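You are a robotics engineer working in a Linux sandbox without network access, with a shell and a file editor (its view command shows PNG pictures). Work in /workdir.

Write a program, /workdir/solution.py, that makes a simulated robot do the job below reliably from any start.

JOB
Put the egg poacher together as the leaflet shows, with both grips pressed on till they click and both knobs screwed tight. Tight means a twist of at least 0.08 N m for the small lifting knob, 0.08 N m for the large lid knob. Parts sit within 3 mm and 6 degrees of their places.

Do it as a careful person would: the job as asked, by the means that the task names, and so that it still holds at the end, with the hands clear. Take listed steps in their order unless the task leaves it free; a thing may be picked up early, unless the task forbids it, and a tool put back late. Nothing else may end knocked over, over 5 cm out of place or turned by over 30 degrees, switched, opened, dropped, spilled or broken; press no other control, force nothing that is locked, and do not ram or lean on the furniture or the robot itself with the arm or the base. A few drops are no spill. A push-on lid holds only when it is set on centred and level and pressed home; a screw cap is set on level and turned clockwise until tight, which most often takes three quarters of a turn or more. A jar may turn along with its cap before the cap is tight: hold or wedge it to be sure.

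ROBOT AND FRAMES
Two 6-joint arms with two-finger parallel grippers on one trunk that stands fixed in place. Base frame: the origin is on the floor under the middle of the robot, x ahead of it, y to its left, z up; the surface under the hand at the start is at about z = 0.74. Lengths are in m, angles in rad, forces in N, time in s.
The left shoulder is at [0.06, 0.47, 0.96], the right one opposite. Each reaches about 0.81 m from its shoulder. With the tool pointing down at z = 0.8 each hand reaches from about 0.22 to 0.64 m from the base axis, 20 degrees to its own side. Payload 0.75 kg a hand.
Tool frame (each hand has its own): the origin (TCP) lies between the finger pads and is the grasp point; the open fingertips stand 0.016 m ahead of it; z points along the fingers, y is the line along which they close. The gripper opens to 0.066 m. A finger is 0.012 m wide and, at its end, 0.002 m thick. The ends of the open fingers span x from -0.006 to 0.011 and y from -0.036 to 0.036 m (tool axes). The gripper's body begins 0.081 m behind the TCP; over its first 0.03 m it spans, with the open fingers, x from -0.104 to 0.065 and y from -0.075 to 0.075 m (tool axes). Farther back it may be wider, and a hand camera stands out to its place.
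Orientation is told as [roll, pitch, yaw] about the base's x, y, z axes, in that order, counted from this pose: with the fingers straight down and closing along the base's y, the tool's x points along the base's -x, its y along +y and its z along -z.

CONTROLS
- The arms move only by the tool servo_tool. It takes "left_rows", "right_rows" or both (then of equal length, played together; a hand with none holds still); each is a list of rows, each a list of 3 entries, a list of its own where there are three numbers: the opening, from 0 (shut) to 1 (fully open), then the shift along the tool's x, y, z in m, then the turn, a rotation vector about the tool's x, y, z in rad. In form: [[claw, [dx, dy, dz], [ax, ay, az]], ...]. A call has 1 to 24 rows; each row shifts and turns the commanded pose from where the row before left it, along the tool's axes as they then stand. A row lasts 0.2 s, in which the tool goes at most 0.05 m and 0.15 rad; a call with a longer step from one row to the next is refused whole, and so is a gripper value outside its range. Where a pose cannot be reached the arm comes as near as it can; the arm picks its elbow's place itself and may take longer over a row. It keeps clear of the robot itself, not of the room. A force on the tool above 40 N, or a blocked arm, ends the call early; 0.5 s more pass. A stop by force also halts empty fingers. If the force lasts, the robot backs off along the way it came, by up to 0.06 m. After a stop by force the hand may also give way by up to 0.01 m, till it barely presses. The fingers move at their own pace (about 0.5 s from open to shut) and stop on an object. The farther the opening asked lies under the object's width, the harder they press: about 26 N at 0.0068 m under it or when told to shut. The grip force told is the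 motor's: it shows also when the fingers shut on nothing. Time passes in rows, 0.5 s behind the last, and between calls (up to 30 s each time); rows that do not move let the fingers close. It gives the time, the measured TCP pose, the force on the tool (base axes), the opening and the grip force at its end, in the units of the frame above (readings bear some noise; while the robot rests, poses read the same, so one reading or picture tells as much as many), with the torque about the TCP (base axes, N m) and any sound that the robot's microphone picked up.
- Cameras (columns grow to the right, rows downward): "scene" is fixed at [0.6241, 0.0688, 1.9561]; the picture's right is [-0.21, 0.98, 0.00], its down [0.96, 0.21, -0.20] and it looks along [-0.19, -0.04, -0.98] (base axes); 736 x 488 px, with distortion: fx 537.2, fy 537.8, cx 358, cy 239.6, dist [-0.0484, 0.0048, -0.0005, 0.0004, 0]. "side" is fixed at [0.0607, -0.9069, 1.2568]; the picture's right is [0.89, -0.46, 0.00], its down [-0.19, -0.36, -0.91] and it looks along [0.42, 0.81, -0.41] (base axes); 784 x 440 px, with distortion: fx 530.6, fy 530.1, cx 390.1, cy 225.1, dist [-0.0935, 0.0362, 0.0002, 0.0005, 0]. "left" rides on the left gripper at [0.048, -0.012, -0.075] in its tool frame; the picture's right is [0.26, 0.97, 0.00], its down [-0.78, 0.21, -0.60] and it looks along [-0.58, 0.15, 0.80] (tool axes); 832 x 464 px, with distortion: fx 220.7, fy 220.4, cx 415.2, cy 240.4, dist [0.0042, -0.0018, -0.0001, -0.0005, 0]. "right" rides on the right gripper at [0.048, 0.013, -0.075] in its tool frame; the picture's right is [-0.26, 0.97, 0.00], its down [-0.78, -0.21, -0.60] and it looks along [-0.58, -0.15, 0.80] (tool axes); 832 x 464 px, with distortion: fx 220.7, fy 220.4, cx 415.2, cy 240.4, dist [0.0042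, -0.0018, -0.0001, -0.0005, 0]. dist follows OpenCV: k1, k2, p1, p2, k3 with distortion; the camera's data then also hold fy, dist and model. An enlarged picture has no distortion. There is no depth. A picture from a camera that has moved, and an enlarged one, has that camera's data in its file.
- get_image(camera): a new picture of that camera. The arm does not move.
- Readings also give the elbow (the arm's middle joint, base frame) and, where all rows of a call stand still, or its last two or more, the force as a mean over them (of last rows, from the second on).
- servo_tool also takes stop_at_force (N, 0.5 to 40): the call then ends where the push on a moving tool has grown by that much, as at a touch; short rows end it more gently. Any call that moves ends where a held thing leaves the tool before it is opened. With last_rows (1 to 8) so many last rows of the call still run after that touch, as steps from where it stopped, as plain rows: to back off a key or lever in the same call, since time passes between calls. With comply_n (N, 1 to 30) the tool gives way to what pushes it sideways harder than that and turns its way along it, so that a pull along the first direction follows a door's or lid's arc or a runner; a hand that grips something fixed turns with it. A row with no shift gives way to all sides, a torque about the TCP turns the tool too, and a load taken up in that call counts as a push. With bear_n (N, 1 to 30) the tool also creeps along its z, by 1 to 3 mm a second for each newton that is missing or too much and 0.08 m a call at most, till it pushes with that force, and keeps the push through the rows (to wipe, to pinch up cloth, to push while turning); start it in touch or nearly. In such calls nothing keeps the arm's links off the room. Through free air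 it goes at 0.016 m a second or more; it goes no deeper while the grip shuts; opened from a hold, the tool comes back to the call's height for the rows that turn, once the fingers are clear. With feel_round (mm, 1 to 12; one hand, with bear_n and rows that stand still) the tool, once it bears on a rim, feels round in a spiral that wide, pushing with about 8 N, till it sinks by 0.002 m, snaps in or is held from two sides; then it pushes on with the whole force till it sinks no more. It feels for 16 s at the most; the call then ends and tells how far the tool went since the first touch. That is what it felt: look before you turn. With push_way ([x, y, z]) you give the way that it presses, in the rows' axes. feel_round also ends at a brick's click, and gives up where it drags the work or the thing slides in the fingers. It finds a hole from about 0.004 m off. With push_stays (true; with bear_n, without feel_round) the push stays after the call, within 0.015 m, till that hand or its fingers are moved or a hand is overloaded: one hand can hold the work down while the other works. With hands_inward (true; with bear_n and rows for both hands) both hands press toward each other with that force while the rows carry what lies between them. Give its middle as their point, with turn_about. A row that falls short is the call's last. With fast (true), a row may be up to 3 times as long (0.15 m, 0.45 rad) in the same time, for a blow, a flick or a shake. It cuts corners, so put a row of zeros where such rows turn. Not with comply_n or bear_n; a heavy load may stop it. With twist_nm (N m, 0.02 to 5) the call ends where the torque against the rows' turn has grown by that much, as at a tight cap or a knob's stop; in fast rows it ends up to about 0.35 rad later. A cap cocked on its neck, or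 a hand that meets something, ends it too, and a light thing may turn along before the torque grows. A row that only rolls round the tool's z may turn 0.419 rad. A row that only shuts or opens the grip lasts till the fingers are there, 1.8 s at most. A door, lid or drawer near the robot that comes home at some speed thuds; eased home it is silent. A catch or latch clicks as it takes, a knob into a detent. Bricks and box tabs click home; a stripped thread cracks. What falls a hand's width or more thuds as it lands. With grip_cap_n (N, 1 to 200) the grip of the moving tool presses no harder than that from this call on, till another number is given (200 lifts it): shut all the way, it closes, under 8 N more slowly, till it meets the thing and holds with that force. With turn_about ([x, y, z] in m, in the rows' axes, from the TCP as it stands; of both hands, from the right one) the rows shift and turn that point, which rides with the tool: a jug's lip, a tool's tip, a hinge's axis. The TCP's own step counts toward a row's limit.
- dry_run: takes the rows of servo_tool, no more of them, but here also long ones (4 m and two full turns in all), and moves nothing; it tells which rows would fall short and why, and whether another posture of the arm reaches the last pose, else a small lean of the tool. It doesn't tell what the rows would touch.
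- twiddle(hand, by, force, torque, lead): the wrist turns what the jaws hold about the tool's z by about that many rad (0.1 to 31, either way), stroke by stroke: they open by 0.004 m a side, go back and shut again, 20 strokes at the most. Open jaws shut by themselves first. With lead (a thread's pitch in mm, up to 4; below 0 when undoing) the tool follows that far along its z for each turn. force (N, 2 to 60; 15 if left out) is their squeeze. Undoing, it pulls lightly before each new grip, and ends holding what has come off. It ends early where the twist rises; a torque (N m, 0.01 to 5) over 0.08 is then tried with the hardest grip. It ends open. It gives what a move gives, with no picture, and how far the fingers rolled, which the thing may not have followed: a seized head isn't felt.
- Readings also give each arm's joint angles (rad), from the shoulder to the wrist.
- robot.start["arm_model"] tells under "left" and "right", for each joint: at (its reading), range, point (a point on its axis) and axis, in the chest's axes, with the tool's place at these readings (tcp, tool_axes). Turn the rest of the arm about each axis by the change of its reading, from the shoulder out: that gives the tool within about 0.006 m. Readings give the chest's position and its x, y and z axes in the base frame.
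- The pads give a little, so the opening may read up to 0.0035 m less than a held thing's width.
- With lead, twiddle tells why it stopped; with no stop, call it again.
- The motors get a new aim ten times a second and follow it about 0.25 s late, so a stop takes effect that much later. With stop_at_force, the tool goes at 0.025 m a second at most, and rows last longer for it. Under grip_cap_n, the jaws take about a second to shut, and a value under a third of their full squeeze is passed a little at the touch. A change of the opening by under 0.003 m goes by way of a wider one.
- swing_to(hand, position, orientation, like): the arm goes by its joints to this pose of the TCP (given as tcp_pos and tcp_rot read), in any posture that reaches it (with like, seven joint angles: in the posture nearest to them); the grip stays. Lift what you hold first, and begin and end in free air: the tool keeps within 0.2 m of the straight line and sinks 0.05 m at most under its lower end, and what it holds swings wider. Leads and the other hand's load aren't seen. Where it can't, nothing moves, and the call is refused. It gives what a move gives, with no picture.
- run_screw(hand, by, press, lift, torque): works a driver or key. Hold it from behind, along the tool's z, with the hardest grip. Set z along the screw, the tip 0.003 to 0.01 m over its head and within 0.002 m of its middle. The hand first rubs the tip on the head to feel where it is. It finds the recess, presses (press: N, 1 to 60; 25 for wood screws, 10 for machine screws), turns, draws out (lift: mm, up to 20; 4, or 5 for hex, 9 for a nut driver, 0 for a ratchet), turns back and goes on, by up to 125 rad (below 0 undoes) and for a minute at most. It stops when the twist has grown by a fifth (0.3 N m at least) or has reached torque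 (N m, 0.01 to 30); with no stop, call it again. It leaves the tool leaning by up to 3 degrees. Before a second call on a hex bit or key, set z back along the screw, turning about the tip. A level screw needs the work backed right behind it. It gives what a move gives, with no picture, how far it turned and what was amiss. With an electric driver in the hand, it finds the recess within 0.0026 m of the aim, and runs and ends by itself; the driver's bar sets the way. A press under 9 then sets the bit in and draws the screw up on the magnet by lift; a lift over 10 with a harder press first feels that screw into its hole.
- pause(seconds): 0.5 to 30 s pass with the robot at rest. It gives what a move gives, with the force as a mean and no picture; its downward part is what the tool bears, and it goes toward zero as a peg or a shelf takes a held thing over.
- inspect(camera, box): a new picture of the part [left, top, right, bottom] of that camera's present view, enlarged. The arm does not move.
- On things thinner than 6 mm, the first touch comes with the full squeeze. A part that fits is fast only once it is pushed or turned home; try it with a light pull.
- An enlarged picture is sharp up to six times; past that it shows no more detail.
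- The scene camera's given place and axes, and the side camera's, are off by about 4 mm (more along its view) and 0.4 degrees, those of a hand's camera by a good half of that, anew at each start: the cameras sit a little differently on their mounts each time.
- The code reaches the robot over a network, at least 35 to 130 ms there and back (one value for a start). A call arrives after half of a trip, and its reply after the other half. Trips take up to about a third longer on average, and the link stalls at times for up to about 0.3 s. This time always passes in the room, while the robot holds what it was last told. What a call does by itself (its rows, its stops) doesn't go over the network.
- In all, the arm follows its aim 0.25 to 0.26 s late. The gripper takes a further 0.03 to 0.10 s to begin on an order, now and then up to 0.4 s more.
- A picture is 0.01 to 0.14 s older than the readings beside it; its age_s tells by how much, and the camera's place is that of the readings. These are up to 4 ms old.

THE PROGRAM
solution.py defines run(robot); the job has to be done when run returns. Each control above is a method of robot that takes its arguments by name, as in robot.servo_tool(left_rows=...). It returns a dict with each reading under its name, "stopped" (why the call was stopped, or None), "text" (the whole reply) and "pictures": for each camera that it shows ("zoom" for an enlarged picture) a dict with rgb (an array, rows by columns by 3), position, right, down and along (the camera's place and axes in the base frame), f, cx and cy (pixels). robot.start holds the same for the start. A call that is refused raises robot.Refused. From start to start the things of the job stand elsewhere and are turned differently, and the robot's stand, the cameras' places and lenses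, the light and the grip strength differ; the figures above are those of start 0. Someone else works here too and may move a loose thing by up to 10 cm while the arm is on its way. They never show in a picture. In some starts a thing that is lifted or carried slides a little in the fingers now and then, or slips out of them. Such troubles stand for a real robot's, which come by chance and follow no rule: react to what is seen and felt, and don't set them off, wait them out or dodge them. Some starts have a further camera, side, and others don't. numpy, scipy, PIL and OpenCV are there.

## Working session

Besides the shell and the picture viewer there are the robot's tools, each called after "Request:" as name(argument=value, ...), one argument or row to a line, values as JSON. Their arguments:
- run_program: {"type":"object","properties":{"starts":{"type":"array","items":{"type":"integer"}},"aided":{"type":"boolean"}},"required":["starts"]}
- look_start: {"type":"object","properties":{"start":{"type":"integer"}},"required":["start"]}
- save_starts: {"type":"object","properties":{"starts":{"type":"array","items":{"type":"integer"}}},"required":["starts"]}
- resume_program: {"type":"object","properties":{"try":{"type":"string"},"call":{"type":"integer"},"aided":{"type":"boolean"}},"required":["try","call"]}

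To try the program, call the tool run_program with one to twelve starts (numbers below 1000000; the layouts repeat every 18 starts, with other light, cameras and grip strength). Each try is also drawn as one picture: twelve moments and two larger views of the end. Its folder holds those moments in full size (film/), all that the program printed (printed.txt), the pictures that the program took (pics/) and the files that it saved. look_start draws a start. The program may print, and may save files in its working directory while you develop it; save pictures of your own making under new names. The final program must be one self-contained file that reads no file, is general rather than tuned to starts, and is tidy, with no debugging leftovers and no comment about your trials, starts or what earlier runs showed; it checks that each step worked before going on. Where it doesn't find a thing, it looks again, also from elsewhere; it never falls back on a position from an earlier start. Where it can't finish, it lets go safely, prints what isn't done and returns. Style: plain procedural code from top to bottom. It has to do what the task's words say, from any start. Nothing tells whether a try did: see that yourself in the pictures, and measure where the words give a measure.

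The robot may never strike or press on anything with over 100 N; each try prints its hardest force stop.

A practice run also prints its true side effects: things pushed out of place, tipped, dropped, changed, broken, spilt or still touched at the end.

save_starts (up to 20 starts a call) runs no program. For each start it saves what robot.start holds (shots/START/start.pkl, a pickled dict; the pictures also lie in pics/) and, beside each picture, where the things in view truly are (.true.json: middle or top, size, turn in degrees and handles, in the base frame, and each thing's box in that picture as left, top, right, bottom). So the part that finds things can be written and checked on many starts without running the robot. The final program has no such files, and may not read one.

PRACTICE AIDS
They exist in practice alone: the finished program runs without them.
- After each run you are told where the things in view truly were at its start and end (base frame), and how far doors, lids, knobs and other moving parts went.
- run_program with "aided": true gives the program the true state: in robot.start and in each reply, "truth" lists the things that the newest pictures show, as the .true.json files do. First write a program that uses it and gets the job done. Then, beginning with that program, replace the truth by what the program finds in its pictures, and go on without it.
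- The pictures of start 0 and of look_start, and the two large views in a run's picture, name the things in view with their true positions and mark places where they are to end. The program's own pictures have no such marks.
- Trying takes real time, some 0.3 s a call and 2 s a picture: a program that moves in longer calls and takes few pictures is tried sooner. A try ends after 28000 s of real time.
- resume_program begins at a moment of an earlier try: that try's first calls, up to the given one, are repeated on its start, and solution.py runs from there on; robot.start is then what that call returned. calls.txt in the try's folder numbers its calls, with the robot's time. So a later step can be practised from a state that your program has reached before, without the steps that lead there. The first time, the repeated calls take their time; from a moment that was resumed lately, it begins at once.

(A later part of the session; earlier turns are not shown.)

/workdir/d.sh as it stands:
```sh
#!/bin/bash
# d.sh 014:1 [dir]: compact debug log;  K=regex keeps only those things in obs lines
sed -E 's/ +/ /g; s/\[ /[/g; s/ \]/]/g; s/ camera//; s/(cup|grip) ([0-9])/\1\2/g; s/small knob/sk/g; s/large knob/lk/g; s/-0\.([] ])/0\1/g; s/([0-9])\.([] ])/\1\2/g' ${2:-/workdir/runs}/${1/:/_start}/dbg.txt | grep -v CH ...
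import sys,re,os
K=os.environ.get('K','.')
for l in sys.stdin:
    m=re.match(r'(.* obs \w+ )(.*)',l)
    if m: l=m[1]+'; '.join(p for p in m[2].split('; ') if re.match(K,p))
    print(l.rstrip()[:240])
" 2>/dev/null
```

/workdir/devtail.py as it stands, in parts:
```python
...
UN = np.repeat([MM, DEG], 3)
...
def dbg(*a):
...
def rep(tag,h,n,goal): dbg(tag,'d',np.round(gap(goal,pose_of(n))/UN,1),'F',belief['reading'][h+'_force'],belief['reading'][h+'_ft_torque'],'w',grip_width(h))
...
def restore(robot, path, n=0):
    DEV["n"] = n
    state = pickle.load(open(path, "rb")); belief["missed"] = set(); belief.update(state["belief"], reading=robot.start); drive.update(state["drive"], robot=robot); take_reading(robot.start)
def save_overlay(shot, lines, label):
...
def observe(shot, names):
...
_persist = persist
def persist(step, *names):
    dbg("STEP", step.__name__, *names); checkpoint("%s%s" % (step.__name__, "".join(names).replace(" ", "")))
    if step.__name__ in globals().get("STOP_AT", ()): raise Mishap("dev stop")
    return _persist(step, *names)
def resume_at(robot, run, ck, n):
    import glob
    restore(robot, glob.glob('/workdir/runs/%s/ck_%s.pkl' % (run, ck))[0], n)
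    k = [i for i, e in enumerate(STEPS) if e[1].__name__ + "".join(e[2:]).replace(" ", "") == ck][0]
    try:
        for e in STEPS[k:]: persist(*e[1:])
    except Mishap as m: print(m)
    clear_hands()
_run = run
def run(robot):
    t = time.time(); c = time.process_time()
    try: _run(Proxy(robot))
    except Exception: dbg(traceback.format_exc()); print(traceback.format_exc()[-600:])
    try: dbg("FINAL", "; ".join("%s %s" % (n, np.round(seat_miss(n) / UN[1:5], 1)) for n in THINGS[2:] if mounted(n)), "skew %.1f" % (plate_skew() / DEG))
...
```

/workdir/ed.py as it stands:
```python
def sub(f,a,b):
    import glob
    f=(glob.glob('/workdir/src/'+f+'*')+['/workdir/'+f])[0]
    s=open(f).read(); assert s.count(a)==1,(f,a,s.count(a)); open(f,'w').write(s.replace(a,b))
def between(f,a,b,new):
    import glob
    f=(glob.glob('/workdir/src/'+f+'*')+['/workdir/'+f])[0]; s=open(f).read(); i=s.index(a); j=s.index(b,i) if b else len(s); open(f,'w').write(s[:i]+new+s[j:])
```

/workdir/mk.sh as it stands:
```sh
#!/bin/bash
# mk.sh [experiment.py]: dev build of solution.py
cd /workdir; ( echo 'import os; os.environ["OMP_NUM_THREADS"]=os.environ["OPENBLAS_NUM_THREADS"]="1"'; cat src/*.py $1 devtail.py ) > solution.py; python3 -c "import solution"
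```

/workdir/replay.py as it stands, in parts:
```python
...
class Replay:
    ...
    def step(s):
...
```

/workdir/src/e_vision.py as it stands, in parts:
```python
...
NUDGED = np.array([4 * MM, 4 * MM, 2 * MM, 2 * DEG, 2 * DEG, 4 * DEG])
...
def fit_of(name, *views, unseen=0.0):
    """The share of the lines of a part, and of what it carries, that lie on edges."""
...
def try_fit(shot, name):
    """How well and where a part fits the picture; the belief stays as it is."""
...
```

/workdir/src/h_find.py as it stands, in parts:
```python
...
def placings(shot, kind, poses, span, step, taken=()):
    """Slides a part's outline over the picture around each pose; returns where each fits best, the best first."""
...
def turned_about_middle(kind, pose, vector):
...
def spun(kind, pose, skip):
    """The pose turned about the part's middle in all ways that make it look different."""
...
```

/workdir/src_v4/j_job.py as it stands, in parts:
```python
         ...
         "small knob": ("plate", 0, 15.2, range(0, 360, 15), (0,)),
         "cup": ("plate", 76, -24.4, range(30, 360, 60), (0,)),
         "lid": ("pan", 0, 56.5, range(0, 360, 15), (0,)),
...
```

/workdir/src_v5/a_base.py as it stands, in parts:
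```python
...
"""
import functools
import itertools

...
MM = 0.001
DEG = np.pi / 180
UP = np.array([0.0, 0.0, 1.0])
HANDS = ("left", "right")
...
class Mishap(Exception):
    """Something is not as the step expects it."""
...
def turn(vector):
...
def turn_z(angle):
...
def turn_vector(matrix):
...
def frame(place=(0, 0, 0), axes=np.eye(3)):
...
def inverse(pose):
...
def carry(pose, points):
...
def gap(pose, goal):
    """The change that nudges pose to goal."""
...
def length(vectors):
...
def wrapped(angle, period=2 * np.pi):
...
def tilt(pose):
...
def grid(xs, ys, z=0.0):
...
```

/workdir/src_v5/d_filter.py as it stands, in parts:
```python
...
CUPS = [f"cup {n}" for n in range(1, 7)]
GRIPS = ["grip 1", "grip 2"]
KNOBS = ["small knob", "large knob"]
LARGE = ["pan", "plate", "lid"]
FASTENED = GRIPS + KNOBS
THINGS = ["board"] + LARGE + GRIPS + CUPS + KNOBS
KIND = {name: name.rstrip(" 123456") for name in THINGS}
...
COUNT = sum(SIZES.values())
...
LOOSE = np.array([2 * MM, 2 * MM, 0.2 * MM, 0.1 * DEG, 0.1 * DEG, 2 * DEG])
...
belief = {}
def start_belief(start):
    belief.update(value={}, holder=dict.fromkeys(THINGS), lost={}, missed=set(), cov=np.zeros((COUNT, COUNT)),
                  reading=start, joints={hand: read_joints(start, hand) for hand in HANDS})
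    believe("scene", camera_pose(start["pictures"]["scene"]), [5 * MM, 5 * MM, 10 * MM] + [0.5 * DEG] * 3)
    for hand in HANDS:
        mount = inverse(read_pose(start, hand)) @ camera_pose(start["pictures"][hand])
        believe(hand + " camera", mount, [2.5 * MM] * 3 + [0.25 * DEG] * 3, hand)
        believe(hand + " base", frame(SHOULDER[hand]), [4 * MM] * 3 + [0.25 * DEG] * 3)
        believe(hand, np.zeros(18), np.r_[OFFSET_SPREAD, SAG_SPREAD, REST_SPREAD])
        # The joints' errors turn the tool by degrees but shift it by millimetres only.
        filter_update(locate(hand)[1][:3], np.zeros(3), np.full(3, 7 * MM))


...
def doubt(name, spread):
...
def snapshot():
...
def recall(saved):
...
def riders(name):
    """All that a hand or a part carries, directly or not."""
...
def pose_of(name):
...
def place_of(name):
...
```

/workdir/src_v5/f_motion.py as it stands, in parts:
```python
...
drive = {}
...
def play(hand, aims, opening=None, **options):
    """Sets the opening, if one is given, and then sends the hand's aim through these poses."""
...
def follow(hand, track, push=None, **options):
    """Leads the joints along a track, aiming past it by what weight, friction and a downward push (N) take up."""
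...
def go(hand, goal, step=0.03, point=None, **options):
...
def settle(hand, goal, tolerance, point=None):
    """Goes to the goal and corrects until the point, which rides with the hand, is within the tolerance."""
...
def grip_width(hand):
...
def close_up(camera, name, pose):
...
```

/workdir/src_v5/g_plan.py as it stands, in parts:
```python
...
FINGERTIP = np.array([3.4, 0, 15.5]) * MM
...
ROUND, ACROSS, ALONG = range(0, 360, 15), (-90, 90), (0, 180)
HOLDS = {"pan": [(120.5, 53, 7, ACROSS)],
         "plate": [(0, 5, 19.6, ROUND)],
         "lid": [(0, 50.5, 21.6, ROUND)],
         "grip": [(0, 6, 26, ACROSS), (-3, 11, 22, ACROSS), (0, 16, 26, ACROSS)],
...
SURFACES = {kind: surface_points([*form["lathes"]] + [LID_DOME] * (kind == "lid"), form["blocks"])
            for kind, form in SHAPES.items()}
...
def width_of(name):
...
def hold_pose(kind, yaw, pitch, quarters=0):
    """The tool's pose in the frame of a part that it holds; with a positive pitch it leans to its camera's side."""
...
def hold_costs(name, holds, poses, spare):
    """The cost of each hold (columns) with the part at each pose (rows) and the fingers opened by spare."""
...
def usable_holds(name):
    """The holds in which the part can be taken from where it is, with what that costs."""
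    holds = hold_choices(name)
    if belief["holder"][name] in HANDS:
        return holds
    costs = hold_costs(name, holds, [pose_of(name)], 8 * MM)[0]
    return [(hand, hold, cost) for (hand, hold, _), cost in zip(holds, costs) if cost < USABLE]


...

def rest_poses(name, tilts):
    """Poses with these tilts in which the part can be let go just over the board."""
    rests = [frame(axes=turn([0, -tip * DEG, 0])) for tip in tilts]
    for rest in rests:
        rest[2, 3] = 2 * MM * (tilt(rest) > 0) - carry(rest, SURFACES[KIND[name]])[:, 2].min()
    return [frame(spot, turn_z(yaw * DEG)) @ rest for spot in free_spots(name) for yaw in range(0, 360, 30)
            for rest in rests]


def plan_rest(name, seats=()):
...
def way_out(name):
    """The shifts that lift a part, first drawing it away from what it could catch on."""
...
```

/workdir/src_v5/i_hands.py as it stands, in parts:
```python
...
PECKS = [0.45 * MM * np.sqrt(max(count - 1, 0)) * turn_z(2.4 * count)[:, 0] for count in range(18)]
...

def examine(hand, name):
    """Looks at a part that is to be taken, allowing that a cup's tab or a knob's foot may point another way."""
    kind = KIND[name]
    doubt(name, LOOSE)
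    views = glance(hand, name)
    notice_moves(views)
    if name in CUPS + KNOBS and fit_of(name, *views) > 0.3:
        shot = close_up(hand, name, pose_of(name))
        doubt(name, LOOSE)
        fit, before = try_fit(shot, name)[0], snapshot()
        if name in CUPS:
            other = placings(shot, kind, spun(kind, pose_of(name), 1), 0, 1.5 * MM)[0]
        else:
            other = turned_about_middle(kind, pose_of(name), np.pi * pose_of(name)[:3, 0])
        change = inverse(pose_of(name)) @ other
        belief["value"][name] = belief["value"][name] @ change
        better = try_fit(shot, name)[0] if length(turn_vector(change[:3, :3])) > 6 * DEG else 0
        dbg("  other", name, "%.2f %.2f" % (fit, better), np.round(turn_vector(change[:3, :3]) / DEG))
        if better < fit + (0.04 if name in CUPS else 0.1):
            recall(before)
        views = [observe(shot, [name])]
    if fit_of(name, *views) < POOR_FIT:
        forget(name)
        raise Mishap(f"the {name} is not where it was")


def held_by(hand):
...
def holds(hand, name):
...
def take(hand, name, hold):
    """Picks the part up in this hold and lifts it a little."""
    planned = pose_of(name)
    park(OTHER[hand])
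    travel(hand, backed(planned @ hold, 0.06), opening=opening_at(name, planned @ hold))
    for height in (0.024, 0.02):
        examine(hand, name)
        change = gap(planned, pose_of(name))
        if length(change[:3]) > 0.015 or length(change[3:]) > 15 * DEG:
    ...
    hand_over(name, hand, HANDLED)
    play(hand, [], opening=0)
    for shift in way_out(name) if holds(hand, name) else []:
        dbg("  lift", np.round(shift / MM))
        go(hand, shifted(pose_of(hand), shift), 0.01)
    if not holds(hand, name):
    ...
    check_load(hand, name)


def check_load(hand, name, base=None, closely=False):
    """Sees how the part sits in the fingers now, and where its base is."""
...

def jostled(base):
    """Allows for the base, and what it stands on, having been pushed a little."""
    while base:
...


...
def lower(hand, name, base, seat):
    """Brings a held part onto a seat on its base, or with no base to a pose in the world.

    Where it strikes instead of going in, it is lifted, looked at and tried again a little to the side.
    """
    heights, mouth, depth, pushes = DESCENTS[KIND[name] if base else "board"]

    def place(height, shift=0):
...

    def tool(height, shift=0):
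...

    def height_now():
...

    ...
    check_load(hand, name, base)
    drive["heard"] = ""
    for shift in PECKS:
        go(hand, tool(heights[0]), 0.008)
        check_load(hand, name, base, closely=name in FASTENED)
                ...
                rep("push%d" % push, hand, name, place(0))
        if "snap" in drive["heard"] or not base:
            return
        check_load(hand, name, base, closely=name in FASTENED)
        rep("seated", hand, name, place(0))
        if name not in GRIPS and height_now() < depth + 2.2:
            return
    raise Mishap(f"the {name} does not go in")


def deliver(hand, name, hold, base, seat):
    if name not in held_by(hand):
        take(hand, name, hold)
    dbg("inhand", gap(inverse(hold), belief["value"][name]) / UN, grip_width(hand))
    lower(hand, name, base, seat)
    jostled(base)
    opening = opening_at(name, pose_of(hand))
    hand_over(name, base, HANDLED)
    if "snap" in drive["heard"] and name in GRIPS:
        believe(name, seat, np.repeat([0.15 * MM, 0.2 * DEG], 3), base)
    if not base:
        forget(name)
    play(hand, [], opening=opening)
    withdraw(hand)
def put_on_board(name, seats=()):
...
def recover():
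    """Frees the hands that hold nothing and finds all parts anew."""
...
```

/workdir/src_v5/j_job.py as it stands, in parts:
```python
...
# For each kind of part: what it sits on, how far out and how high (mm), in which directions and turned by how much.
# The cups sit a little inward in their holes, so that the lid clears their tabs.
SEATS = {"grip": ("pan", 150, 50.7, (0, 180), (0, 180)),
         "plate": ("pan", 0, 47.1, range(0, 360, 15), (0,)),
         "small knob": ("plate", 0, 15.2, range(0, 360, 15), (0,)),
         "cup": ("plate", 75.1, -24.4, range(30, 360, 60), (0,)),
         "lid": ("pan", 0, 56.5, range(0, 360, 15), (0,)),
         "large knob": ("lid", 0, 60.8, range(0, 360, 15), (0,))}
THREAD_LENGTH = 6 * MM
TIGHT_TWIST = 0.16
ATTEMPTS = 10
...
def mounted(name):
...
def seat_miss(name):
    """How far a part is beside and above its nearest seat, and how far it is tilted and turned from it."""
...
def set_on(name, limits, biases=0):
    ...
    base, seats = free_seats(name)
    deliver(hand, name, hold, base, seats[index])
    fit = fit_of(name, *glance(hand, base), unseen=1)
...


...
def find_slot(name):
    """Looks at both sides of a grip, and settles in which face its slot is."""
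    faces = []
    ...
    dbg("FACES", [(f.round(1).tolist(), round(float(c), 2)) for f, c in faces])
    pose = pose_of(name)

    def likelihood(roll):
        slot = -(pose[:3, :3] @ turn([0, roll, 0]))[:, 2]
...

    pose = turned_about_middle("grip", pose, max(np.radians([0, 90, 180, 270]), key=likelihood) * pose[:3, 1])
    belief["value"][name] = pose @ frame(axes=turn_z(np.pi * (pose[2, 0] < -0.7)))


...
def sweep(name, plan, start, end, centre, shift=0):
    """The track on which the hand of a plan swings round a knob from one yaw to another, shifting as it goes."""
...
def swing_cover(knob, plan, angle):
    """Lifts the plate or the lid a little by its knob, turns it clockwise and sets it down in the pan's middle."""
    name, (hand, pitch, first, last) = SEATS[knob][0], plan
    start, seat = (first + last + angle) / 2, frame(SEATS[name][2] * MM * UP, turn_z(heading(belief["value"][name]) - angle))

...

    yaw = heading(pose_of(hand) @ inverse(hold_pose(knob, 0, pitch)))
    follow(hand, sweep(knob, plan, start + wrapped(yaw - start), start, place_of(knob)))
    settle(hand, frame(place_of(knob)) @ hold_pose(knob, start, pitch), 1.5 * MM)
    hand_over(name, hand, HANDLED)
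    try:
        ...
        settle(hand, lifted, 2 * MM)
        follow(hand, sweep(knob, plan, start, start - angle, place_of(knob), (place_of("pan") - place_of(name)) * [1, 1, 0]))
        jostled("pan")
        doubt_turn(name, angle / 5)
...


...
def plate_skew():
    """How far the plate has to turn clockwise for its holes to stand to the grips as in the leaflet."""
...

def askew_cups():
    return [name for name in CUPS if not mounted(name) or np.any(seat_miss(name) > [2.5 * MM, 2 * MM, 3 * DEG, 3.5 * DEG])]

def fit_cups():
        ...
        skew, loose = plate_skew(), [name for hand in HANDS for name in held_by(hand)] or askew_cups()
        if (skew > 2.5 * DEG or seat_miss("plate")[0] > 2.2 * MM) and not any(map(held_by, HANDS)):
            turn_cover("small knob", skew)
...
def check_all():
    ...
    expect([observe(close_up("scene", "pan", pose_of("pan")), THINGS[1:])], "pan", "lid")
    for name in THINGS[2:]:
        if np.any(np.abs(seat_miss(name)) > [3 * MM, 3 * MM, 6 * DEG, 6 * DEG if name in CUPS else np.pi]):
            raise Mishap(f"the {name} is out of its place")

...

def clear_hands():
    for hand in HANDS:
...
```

```bash
cd /workdir && cat > /tmp/e2.py <<'EOF'
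import sys; sys.path.insert(0,'/workdir')
from ed import *
sub('a_','import functools\n','import collections\nimport functools\n')
sub('d_','lost={}, missed=set(), cov=np.zeros((COUNT, COUNT)),\n                  reading=start,','cov=np.zeros((COUNT, COUNT)), lost={}, missed=set(),\n                  felt={}, reading=start,')
sub('devtail.py','belief["missed"] = set();','belief["missed"] = set(); belief["felt"] = {};')
# zoom for grips too
sub('i_','''    if name in CUPS + KNOBS and fit_of(name, *views) > 0.3:
        shot = close_up(hand, name, pose_of(name))
        doubt(name, LOOSE)
        fit, before = try_fit(shot, name)[0], snapshot()
        if name in CUPS:
            other = placings(shot, kind, spun(kind, pose_of(name), 1), 0, 1.5 * MM)[0]
        else:
            other = turned_about_middle(kind, pose_of(name), np.pi * pose_of(name)[:3, 0])
        change = inverse(pose_of(name)) @ other
        belief["value"][name] = belief["value"][name] @ change
        better = try_fit(shot, name)[0] if length(turn_vector(change[:3, :3])) > 6 * DEG else 0
        dbg("  other", name, "%.2f %.2f" % (fit, better), np.round(turn_vector(change[:3, :3]) / DEG))
        if better < fit + (0.04 if name in CUPS else 0.1):
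            recall(before)
        views = [observe(shot, [name])]
''','''    if name not in LARGE and fit_of(name, *views) > 0.3:
        shot = close_up(hand, name, pose_of(name))
        doubt(name, LOOSE)
        if name not in GRIPS:
            try_turned(shot, name)
        views = [observe(shot, [name])]
''')
sub('i_','''def examine(hand, name):
    """Looks at a part that is to be taken, allowing that a cup's tab or a knob's foot may point another way."""
    kind = KIND[name]
''','''def try_turned(shot, name):
    """Lets a cup's tab or a knob's foot point another way, if that fits the picture better."""
    kind, pose, fit, before = KIND[name], pose_of(name), try_fit(shot, name)[0], snapshot()
    if name in CUPS:
        change = inverse(pose) @ placings(shot, kind, spun(kind, pose, 1), 0, 1.5 * MM)[0]
    else:
        change = inverse(pose) @ turned_about_middle(kind, pose, np.pi * pose[:3, 0])
    belief["value"][name] = belief["value"][name] @ change
    better = try_fit(shot, name)[0] if length(turn_vector(change[:3, :3])) > 6 * DEG else 0
    dbg("  other", name, "%.2f %.2f" % (fit, better), np.round(turn_vector(change[:3, :3]) / DEG))
    if better < fit + (0.04 if name in CUPS else 0.1):
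        recall(before)


def examine(hand, name):
    """Looks well at a part that is to be taken."""
''')
# width
sub('i_','''    play(hand, [], opening=0)
    for shift in way_out(name) if holds(hand, name) else []:
''','''    play(hand, [], opening=0)
    belief["felt"][name] = 0 if holds(hand, name) else grip_width(hand)
    for shift in way_out(name) if holds(hand, name) else []:
''')
between('j_','    pose = pose_of(name)\n\n    def likelihood','    pose = turned_about_middle("grip"','''    pose, felt = pose_of(name), belief["felt"].get(name, 0) / MM

    def likelihood(roll):
        slot = -(pose[:3, :3] @ turn([0, roll, 0]))[:, 2]
        seen = sum(2.5 * clear - 0.4 for out, clear in faces if out @ slot > 0.7)
        fits_width = abs(felt - (25 if abs(slot[2]) > 0.7 else 21)) < 2
        return seen + fits_width - 0.1 * slot[2] + 0.15 * np.cos(2 * roll)

''')
sub('j_','''    belief["value"][name] = pose @ frame(axes=turn_z(np.pi * (pose[2, 0] < -0.7)))
''','''    if abs(pose[:3, 2] @ pose_of(name)[:3, 2]) < 0.5:
        doubt(name, NUDGED)
    belief["value"][name] = pose @ frame(axes=turn_z(np.pi * (pose[2, 0] < -0.7)))
''')
sub('j_','"""Looks at both sides of a grip, and settles in which face its slot is."""','"""Settles in which face a grip has its slot, from a look at both sides and the width that the fingers felt."""')
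# rest poses for a held part
between('g_','def rest_poses','    return [frame(spot, turn_z','''def rest_poses(name, tilts):
    """Poses with these tilts in which the part can be let go just over the board."""
    rests = [frame(axes=turn([0, -tip * DEG, 0])) for tip in tilts]
    for rest in rests:
        rest[2, 3] = 2 * MM * (tilt(rest) > 0) - carry(rest, SURFACES[KIND[name]])[:, 2].min()
        if belief["holder"][name] in HANDS:
            ends = FINGERTIP + grid((-5 * MM, 5 * MM), np.array([-0.5, 0.5]) * (width_of(name) + 8 * MM))
            rest[2, 3] += np.clip(2.5 * MM - carry(rest @ inverse(belief["value"][name]), ends)[:, 2].min(), 0, 0.01)
''')
sub('g_','''    costs = hold_costs(name, holds, [pose_of(name)], 8 * MM)[0]
''','''    costs = hold_costs(name, holds, [pose_of(name)], 2 * MM if belief["holder"][name] else 8 * MM)[0]
''')
sub('g_','"plate": [(0, 5, 19.6, ROUND)]','"plate": [(0, 3.9, 19.6, ROUND)]')
sub('g_','"lid": [(0, 50.5, 21.6, ROUND)]','"lid": [(0, 49.3, 21.6, ROUND)]')
# lower gives up sooner, and a fresh hold follows
sub('i_','''    Where it strikes instead of going in, it is lifted, looked at and tried again a little to the side.
''','''    Where it strikes instead of going in, it is lifted, looked at and tried again a little to the side.
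    Tells whether it got there.
''')
sub('i_','''    drive["heard"] = ""
    for shift in PECKS:
''','''    drive["heard"], jams = "", 0
    for shift in PECKS:
''')
between('i_','        if "snap" in drive["heard"] or not base:','    jostled(base)\n    opening','''        if "snap" in drive["heard"] or not base:
            return True
        check_load(hand, name, base, closely=name in FASTENED)
        rep("seated", hand, name, place(0))
        if name not in GRIPS and height_now() < depth + 2.2:
            return True
        jams += 1
        if jams == 5:
            break
    go(hand, tool(heights[0]), 0.008)
    return False


def deliver(hand, name, hold, base, seat):
    """Takes a part to a seat and lets go. If it does not go in, it is put aside to be gripped afresh."""
    if name not in held_by(hand):
        take(hand, name, hold)
    dbg("inhand", gap(inverse(hold), belief["value"][name]) / UN, grip_width(hand))
    if not lower(hand, name, base, seat):
        put_on_board(name)
        raise Mishap(f"the {name} does not go in")
''')
# cups
sub('j_','''# The cups sit a little inward in their holes, so that the lid clears their tabs.
''','')
sub('j_','("plate", 75.1, -24.4','("plate", 76, -24.4')
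sub('j_','THREAD_LENGTH = 6 * MM\n','''
# The cups are set this far inward in their holes, so that the lid clears their tabs.
CUP_INSET = 0.9 * MM
THREAD_LENGTH = 6 * MM
''')
sub('j_','deliver(hand, name, hold, base, seats[index])','deliver(hand, name, hold, base, seats[index] @ frame([-CUP_INSET * (name in CUPS), 0, 0]))')
between('j_','def askew_cups','        if (skew > 2.5','''def askew_cups(strict):
    limits = [2.6 * MM, 2 * MM, 3 * DEG, 3.5 * DEG] if strict else [2.9 * MM, 2.7 * MM, 5 * DEG, 5.3 * DEG]
    return [name for name in CUPS if not mounted(name) or np.any(seat_miss(name) > limits)]


def fit_cups():
    """Fills the holes that the hands reach, and turns the plate on for the others, until all sits true."""
    for count in range(24):
        skew, loose = plate_skew(), [name for hand in HANDS for name in held_by(hand)] or askew_cups(count < 14)
''')
sub('j_','''    for name in THINGS[2:]:
        if np.any(np.abs(seat_miss(name)) > [3 * MM, 3 * MM, 6 * DEG, 6 * DEG if name in CUPS else np.pi]):
''','''    for name in THINGS[2:]:
        if np.any(np.abs(seat_miss(name)[:3]) > [3 * MM, 3 * MM, 6 * DEG]):
''')
between('j_','def persist(','def clear_hands','''def persist(step, *names):
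    """Does a step; after a mishap it looks at everything anew and tries again, as long as it is getting on."""
    failures = collections.Counter()
    while True:
        try:
            if failures:
                recover()
            return step(*names)
        except Mishap as mishap:
            dbg("MISHAP", mishap)
            failures[len(riders("pan"))] += 1
            if max(failures.values()) == ATTEMPTS:
                raise
            print(f"Trying again: {mishap}.")


''')
sub('j_','''    follow(hand, sweep(knob, plan, start + wrapped(yaw - start), start, place_of(knob)))
    settle(hand, frame(place_of(knob)) @ hold_pose(knob, start, pitch), 1.5 * MM)
''','''    follow(hand, sweep(knob, plan, start + wrapped(yaw - start), start, place_of(knob)))
    settle(hand, frame(place_of(knob) - deeper) @ hold_pose(knob, start, pitch), 1.5 * MM)
''')
sub('j_','''        follow(hand, sweep(knob, plan, start, start - angle, place_of(knob), (place_of("pan") - place_of(name)) * [1, 1, 0]))
''','''        inward = (place_of("pan") - place_of(name)) * [1, 1, 0]
        follow(hand, sweep(knob, plan, start, start - angle, place_of(knob) - deeper, inward))
''')
sub('j_','name, (hand, pitch, first, last) = SEATS[knob][0], plan\n','name, (hand, pitch, first, last), deeper = SEATS[knob][0], plan, 2 * MM * UP\n')
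EOF
python3 /tmp/e2.py && ./mk.sh && K='plate' ./d.sh 020:14 | awk -F'[][ ]' '$2>=103 && $2<=130' | cut -c1-120; ./d.sh 020:14 | grep -E 'stroke|gap|STROKES' | cut -c1-110 | head -50
```

```text
[103 147s] >> servo_tool stopped in row 8 (left hand): the held thing left the tool; the commanded pose is now the measu
[103 150s] MISHAP stopped in row 8 (left hand): the held thing left the tool; the commanded pose is now the measured one
[109 159s] cand plate 0.87 [623 349 752] 0
[110 159s] cand plate 0.88 [623 349 752] 0
[111 159s] cand plate 0.13 [420 -171 752] 0
[112 159s] cand plate 0.16 [626 221 752] 0
[113 159s] cand plate 0.13 [456 -141 752] 0
[114 159s] cand plate 0.18 [807 94 752] 0
[114 159s] find plate 0.88 (array([623., 349., 752]), -26, 0, 12)
[124 159s] PLAN plate left cost 1.0 pitch 40
[127 174s] obs sceneZ plate 0.88/6
[128 174s] obs left plate 0.95/6
[130 176s] obs sceneZ plate 0.87/5
[190 232s] STROKES left [45 3.64 -86.36]
[197 246s] stroke 90 of 90 [-7.6, 4.5, 0.9] [-0.03, -0.22, 0.12] 0.0241
[199 246s] gap 5.63 base [0.51 -0.06 0.07 0.49] pan [-0.08 0.08 0.02]
[202 255s] stroke 91 of 90 [-6.5, 3.6, 3.6] [0.05, -0.3, 0.08] 0.0241
[204 255s] gap 5.39 base [1.14 -0.05 0.1 0.5] pan [-0.13 0.05 -0.04]
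[210 267s] stroke 90 of 90 [-6.5, 3.2, 4.9] [0.06, -0.27, 0.07] 0.0242
[212 267s] gap 5.15 base [1.55 -0.04 0.06 0.3] pan [-0.09 0.02 0.02]
[215 276s] stroke 90 of 90 [-6.9, 3.3, 3.4] [0.01, -0.27, 0.13] 0.0239
[217 276s] gap 4.93 base [1.53 -0.04 0.07 0.22] pan [-0.16 -0.01 0.01]
[219 285s] stroke 90 of 90 [-6.1, 2.9, 2.2] [-0.02, -0.19, 0.12] 0.024
[221 285s] gap 4.67 base [1.47 -0.03 0.06 0.68] pan [-0.25 -0.83 0.07]
[224 294s] stroke 91 of 90 [-7.2, 4.7, 2.6] [0.01, -0.32, 0.1] 0.0242
[226 294s] gap 4.41 base [0.41 -0.06 0.25 0.25] pan [-0.25 -0.84 0.2]
[229 303s] stroke 91 of 90 [-6.6, 4.2, 2.8] [0.01, -0.32, 0.1] 0.0236
[231 303s] gap 4.19 base [0.45 -0.06 0.31 0.38] pan [-0.3 -0.78 0.18]
[233 311s] stroke 90 of 90 [-5.8, 2.0, 2.2] [0.19, -0.14, 0.12] 0.024
[235 311s] gap 3.94 base [1.32 -0.03 0.17 1.09] pan [-0.41 -0.75 0.2]
[237 319s] stroke 90 of 90 [-6.7, 4.0, 2.7] [-0.06, -0.34, 0.11] 0.0242
[239 319s] gap 3.69 base [0.39 -0.03 0.25 1.96] pan [-1.04 -0.98 0.19]
[242 328s] stroke 91 of 90 [-6.9, 2.6, 4.1] [0.05, -0.33, 0.09] 0.0242
[244 328s] gap 3.45 base [0.35 -0.01 0.13 1.59] pan [-1.56 -0.52 0.18]
[246 336s] stroke 90 of 90 [-7.1, 3.8, 1.5] [-0.08, -0.33, 0.12] 0.0239
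[248 336s] gap 3.21 base [0.13 -0.01 0.13 2.71] pan [-1.58 -0.5 0.22]
[250 344s] stroke 90 of 90 [-7.6, 3.8, 1.7] [-0.08, -0.39, 0.08] 0.024
[252 344s] gap 2.94 base [0.32 -0.03 0.2 2.45] pan [-2.88 0.45 0.23]
[254 352s] stroke 90 of 90 [-8.1, 3.5, 1.6] [0.11, -0.11, 0.1] 0.0238
[256 352s] gap 2.73 base [1.28 -0.01 0.11 4.09] pan [-2.98 0.44 0.18]
[258 360s] stroke 91 of 90 [-9.7, 5.0, 3.1] [0.1, -0.2, 0.09] 0.024
[260 360s] gap 2.46 base [1.68 -0.02 0.09 5.03] pan [-2.91 0.39 0.12]
[262 369s] stroke 91 of 90 [-7.9, 3.5, 2.6] [-0.07, -0.3, 0.12] 0.0242
[264 369s] gap 2.18 base [0.84 -0.01 0.1 4.72] pan [-2.59 -0.32 0.17]
[266 377s] stroke 90 of 90 [-7.1, 3.9, 1.4] [-0.05, -0.27, 0.12] 0.024
[268 377s] gap 1.97 base [1.66 -0.02 0.08 5.33] pan [-2.58 -0.88 0.2]
[270 385s] stroke 91 of 90 [-7.1, 2.9, 2.4] [0.0, -0.34, 0.08] 0.024
[272 385s] gap 1.67 base [0.06 -0.02 0.1 4.17] pan [-2.49 -0.96 0.22]
[275 394s] stroke 90 of 90 [-6.0, 1.8, 2.7] [0.05, -0.21, 0.08] 0.0241
[277 394s] gap 1.46 base [0.91 0 0.06 4.08] pan [-2.61 -0.87 0.12]
[279 402s] stroke 91 of 90 [-7.1, 4.8, 2.8] [-0.05, -0.38, 0.15] 0.024
[281 402s] gap 1.19 base [0.97 -0.01 0.08 4.37] pan [-2.62 -0.88 0.15]
[284 411s] stroke 90 of 90 [-7.2, 4.8, 1.8] [-0.12, -0.28, 0.06] 0.024
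[286 411s] gap 0.93 base [1.07 -0.01 0.07 5.16] pan [-2.56 -1.29 0.22]
[289 420s] stroke 91 of 90 [-7.3, 3.2, 3.0] [0.02, -0.23, 0.09] 0.0242
[291 420s] gap 0.72 base [0.31 -0.02 0.19 4.6] pan [-2.46 -1.29 0.32]
[293 428s] stroke 90 of 90 [-6.7, 3.5, 5.5] [0.11, -0.3, 0.07] 0.024
[295 428s] gap 0.40 base [0.54 -0.02 0.28 4.61] pan [-2.66 -1.26 0.29]
[297 437s] stroke 90 of 90 [-7.3, 3.4, 2.6] [-0.1, -0.32, 0.11] 0.0239
[299 437s] gap 0.15 base [0.34 0 0.26 4.24] pan [-2.86 -1.14 0.19]
[301 446s] stroke 91 of 90 [-6.8, 4.3, 3.2] [-0.02, -0.32, 0.24] 0.0239
[303 446s] gap -0.09 base [0.93 0 0.14 6.01] pan [-2.92 -1.12 0.21]
[305 450s] stroke 15 of 90 [-2.7, 3.8, -0.4] [-0.1, -0.1, -0.18] 0.0242
```

```bash
cd /workdir && wc -l src/*.py && cat mk.sh
```

```text
   108 src/a_base.py
   178 src/b_shapes.py
    54 src/c_arm.py
   188 src/d_filter.py
   305 src/e_vision.py
   171 src/f_motion.py
   304 src/g_plan.py
   184 src/h_find.py
   234 src/i_hands.py
   368 src/j_job.py
  2094 total
#!/bin/bash
# mk.sh [experiment.py]: dev build of solution.py
cd /workdir; ( echo 'import os; os.environ["OMP_NUM_THREADS"]=os.environ["OPENBLAS_NUM_THREADS"]="1"'; cat src/*.py $1 devtail.py ) > solution.py; python3 -c "import solution"
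```

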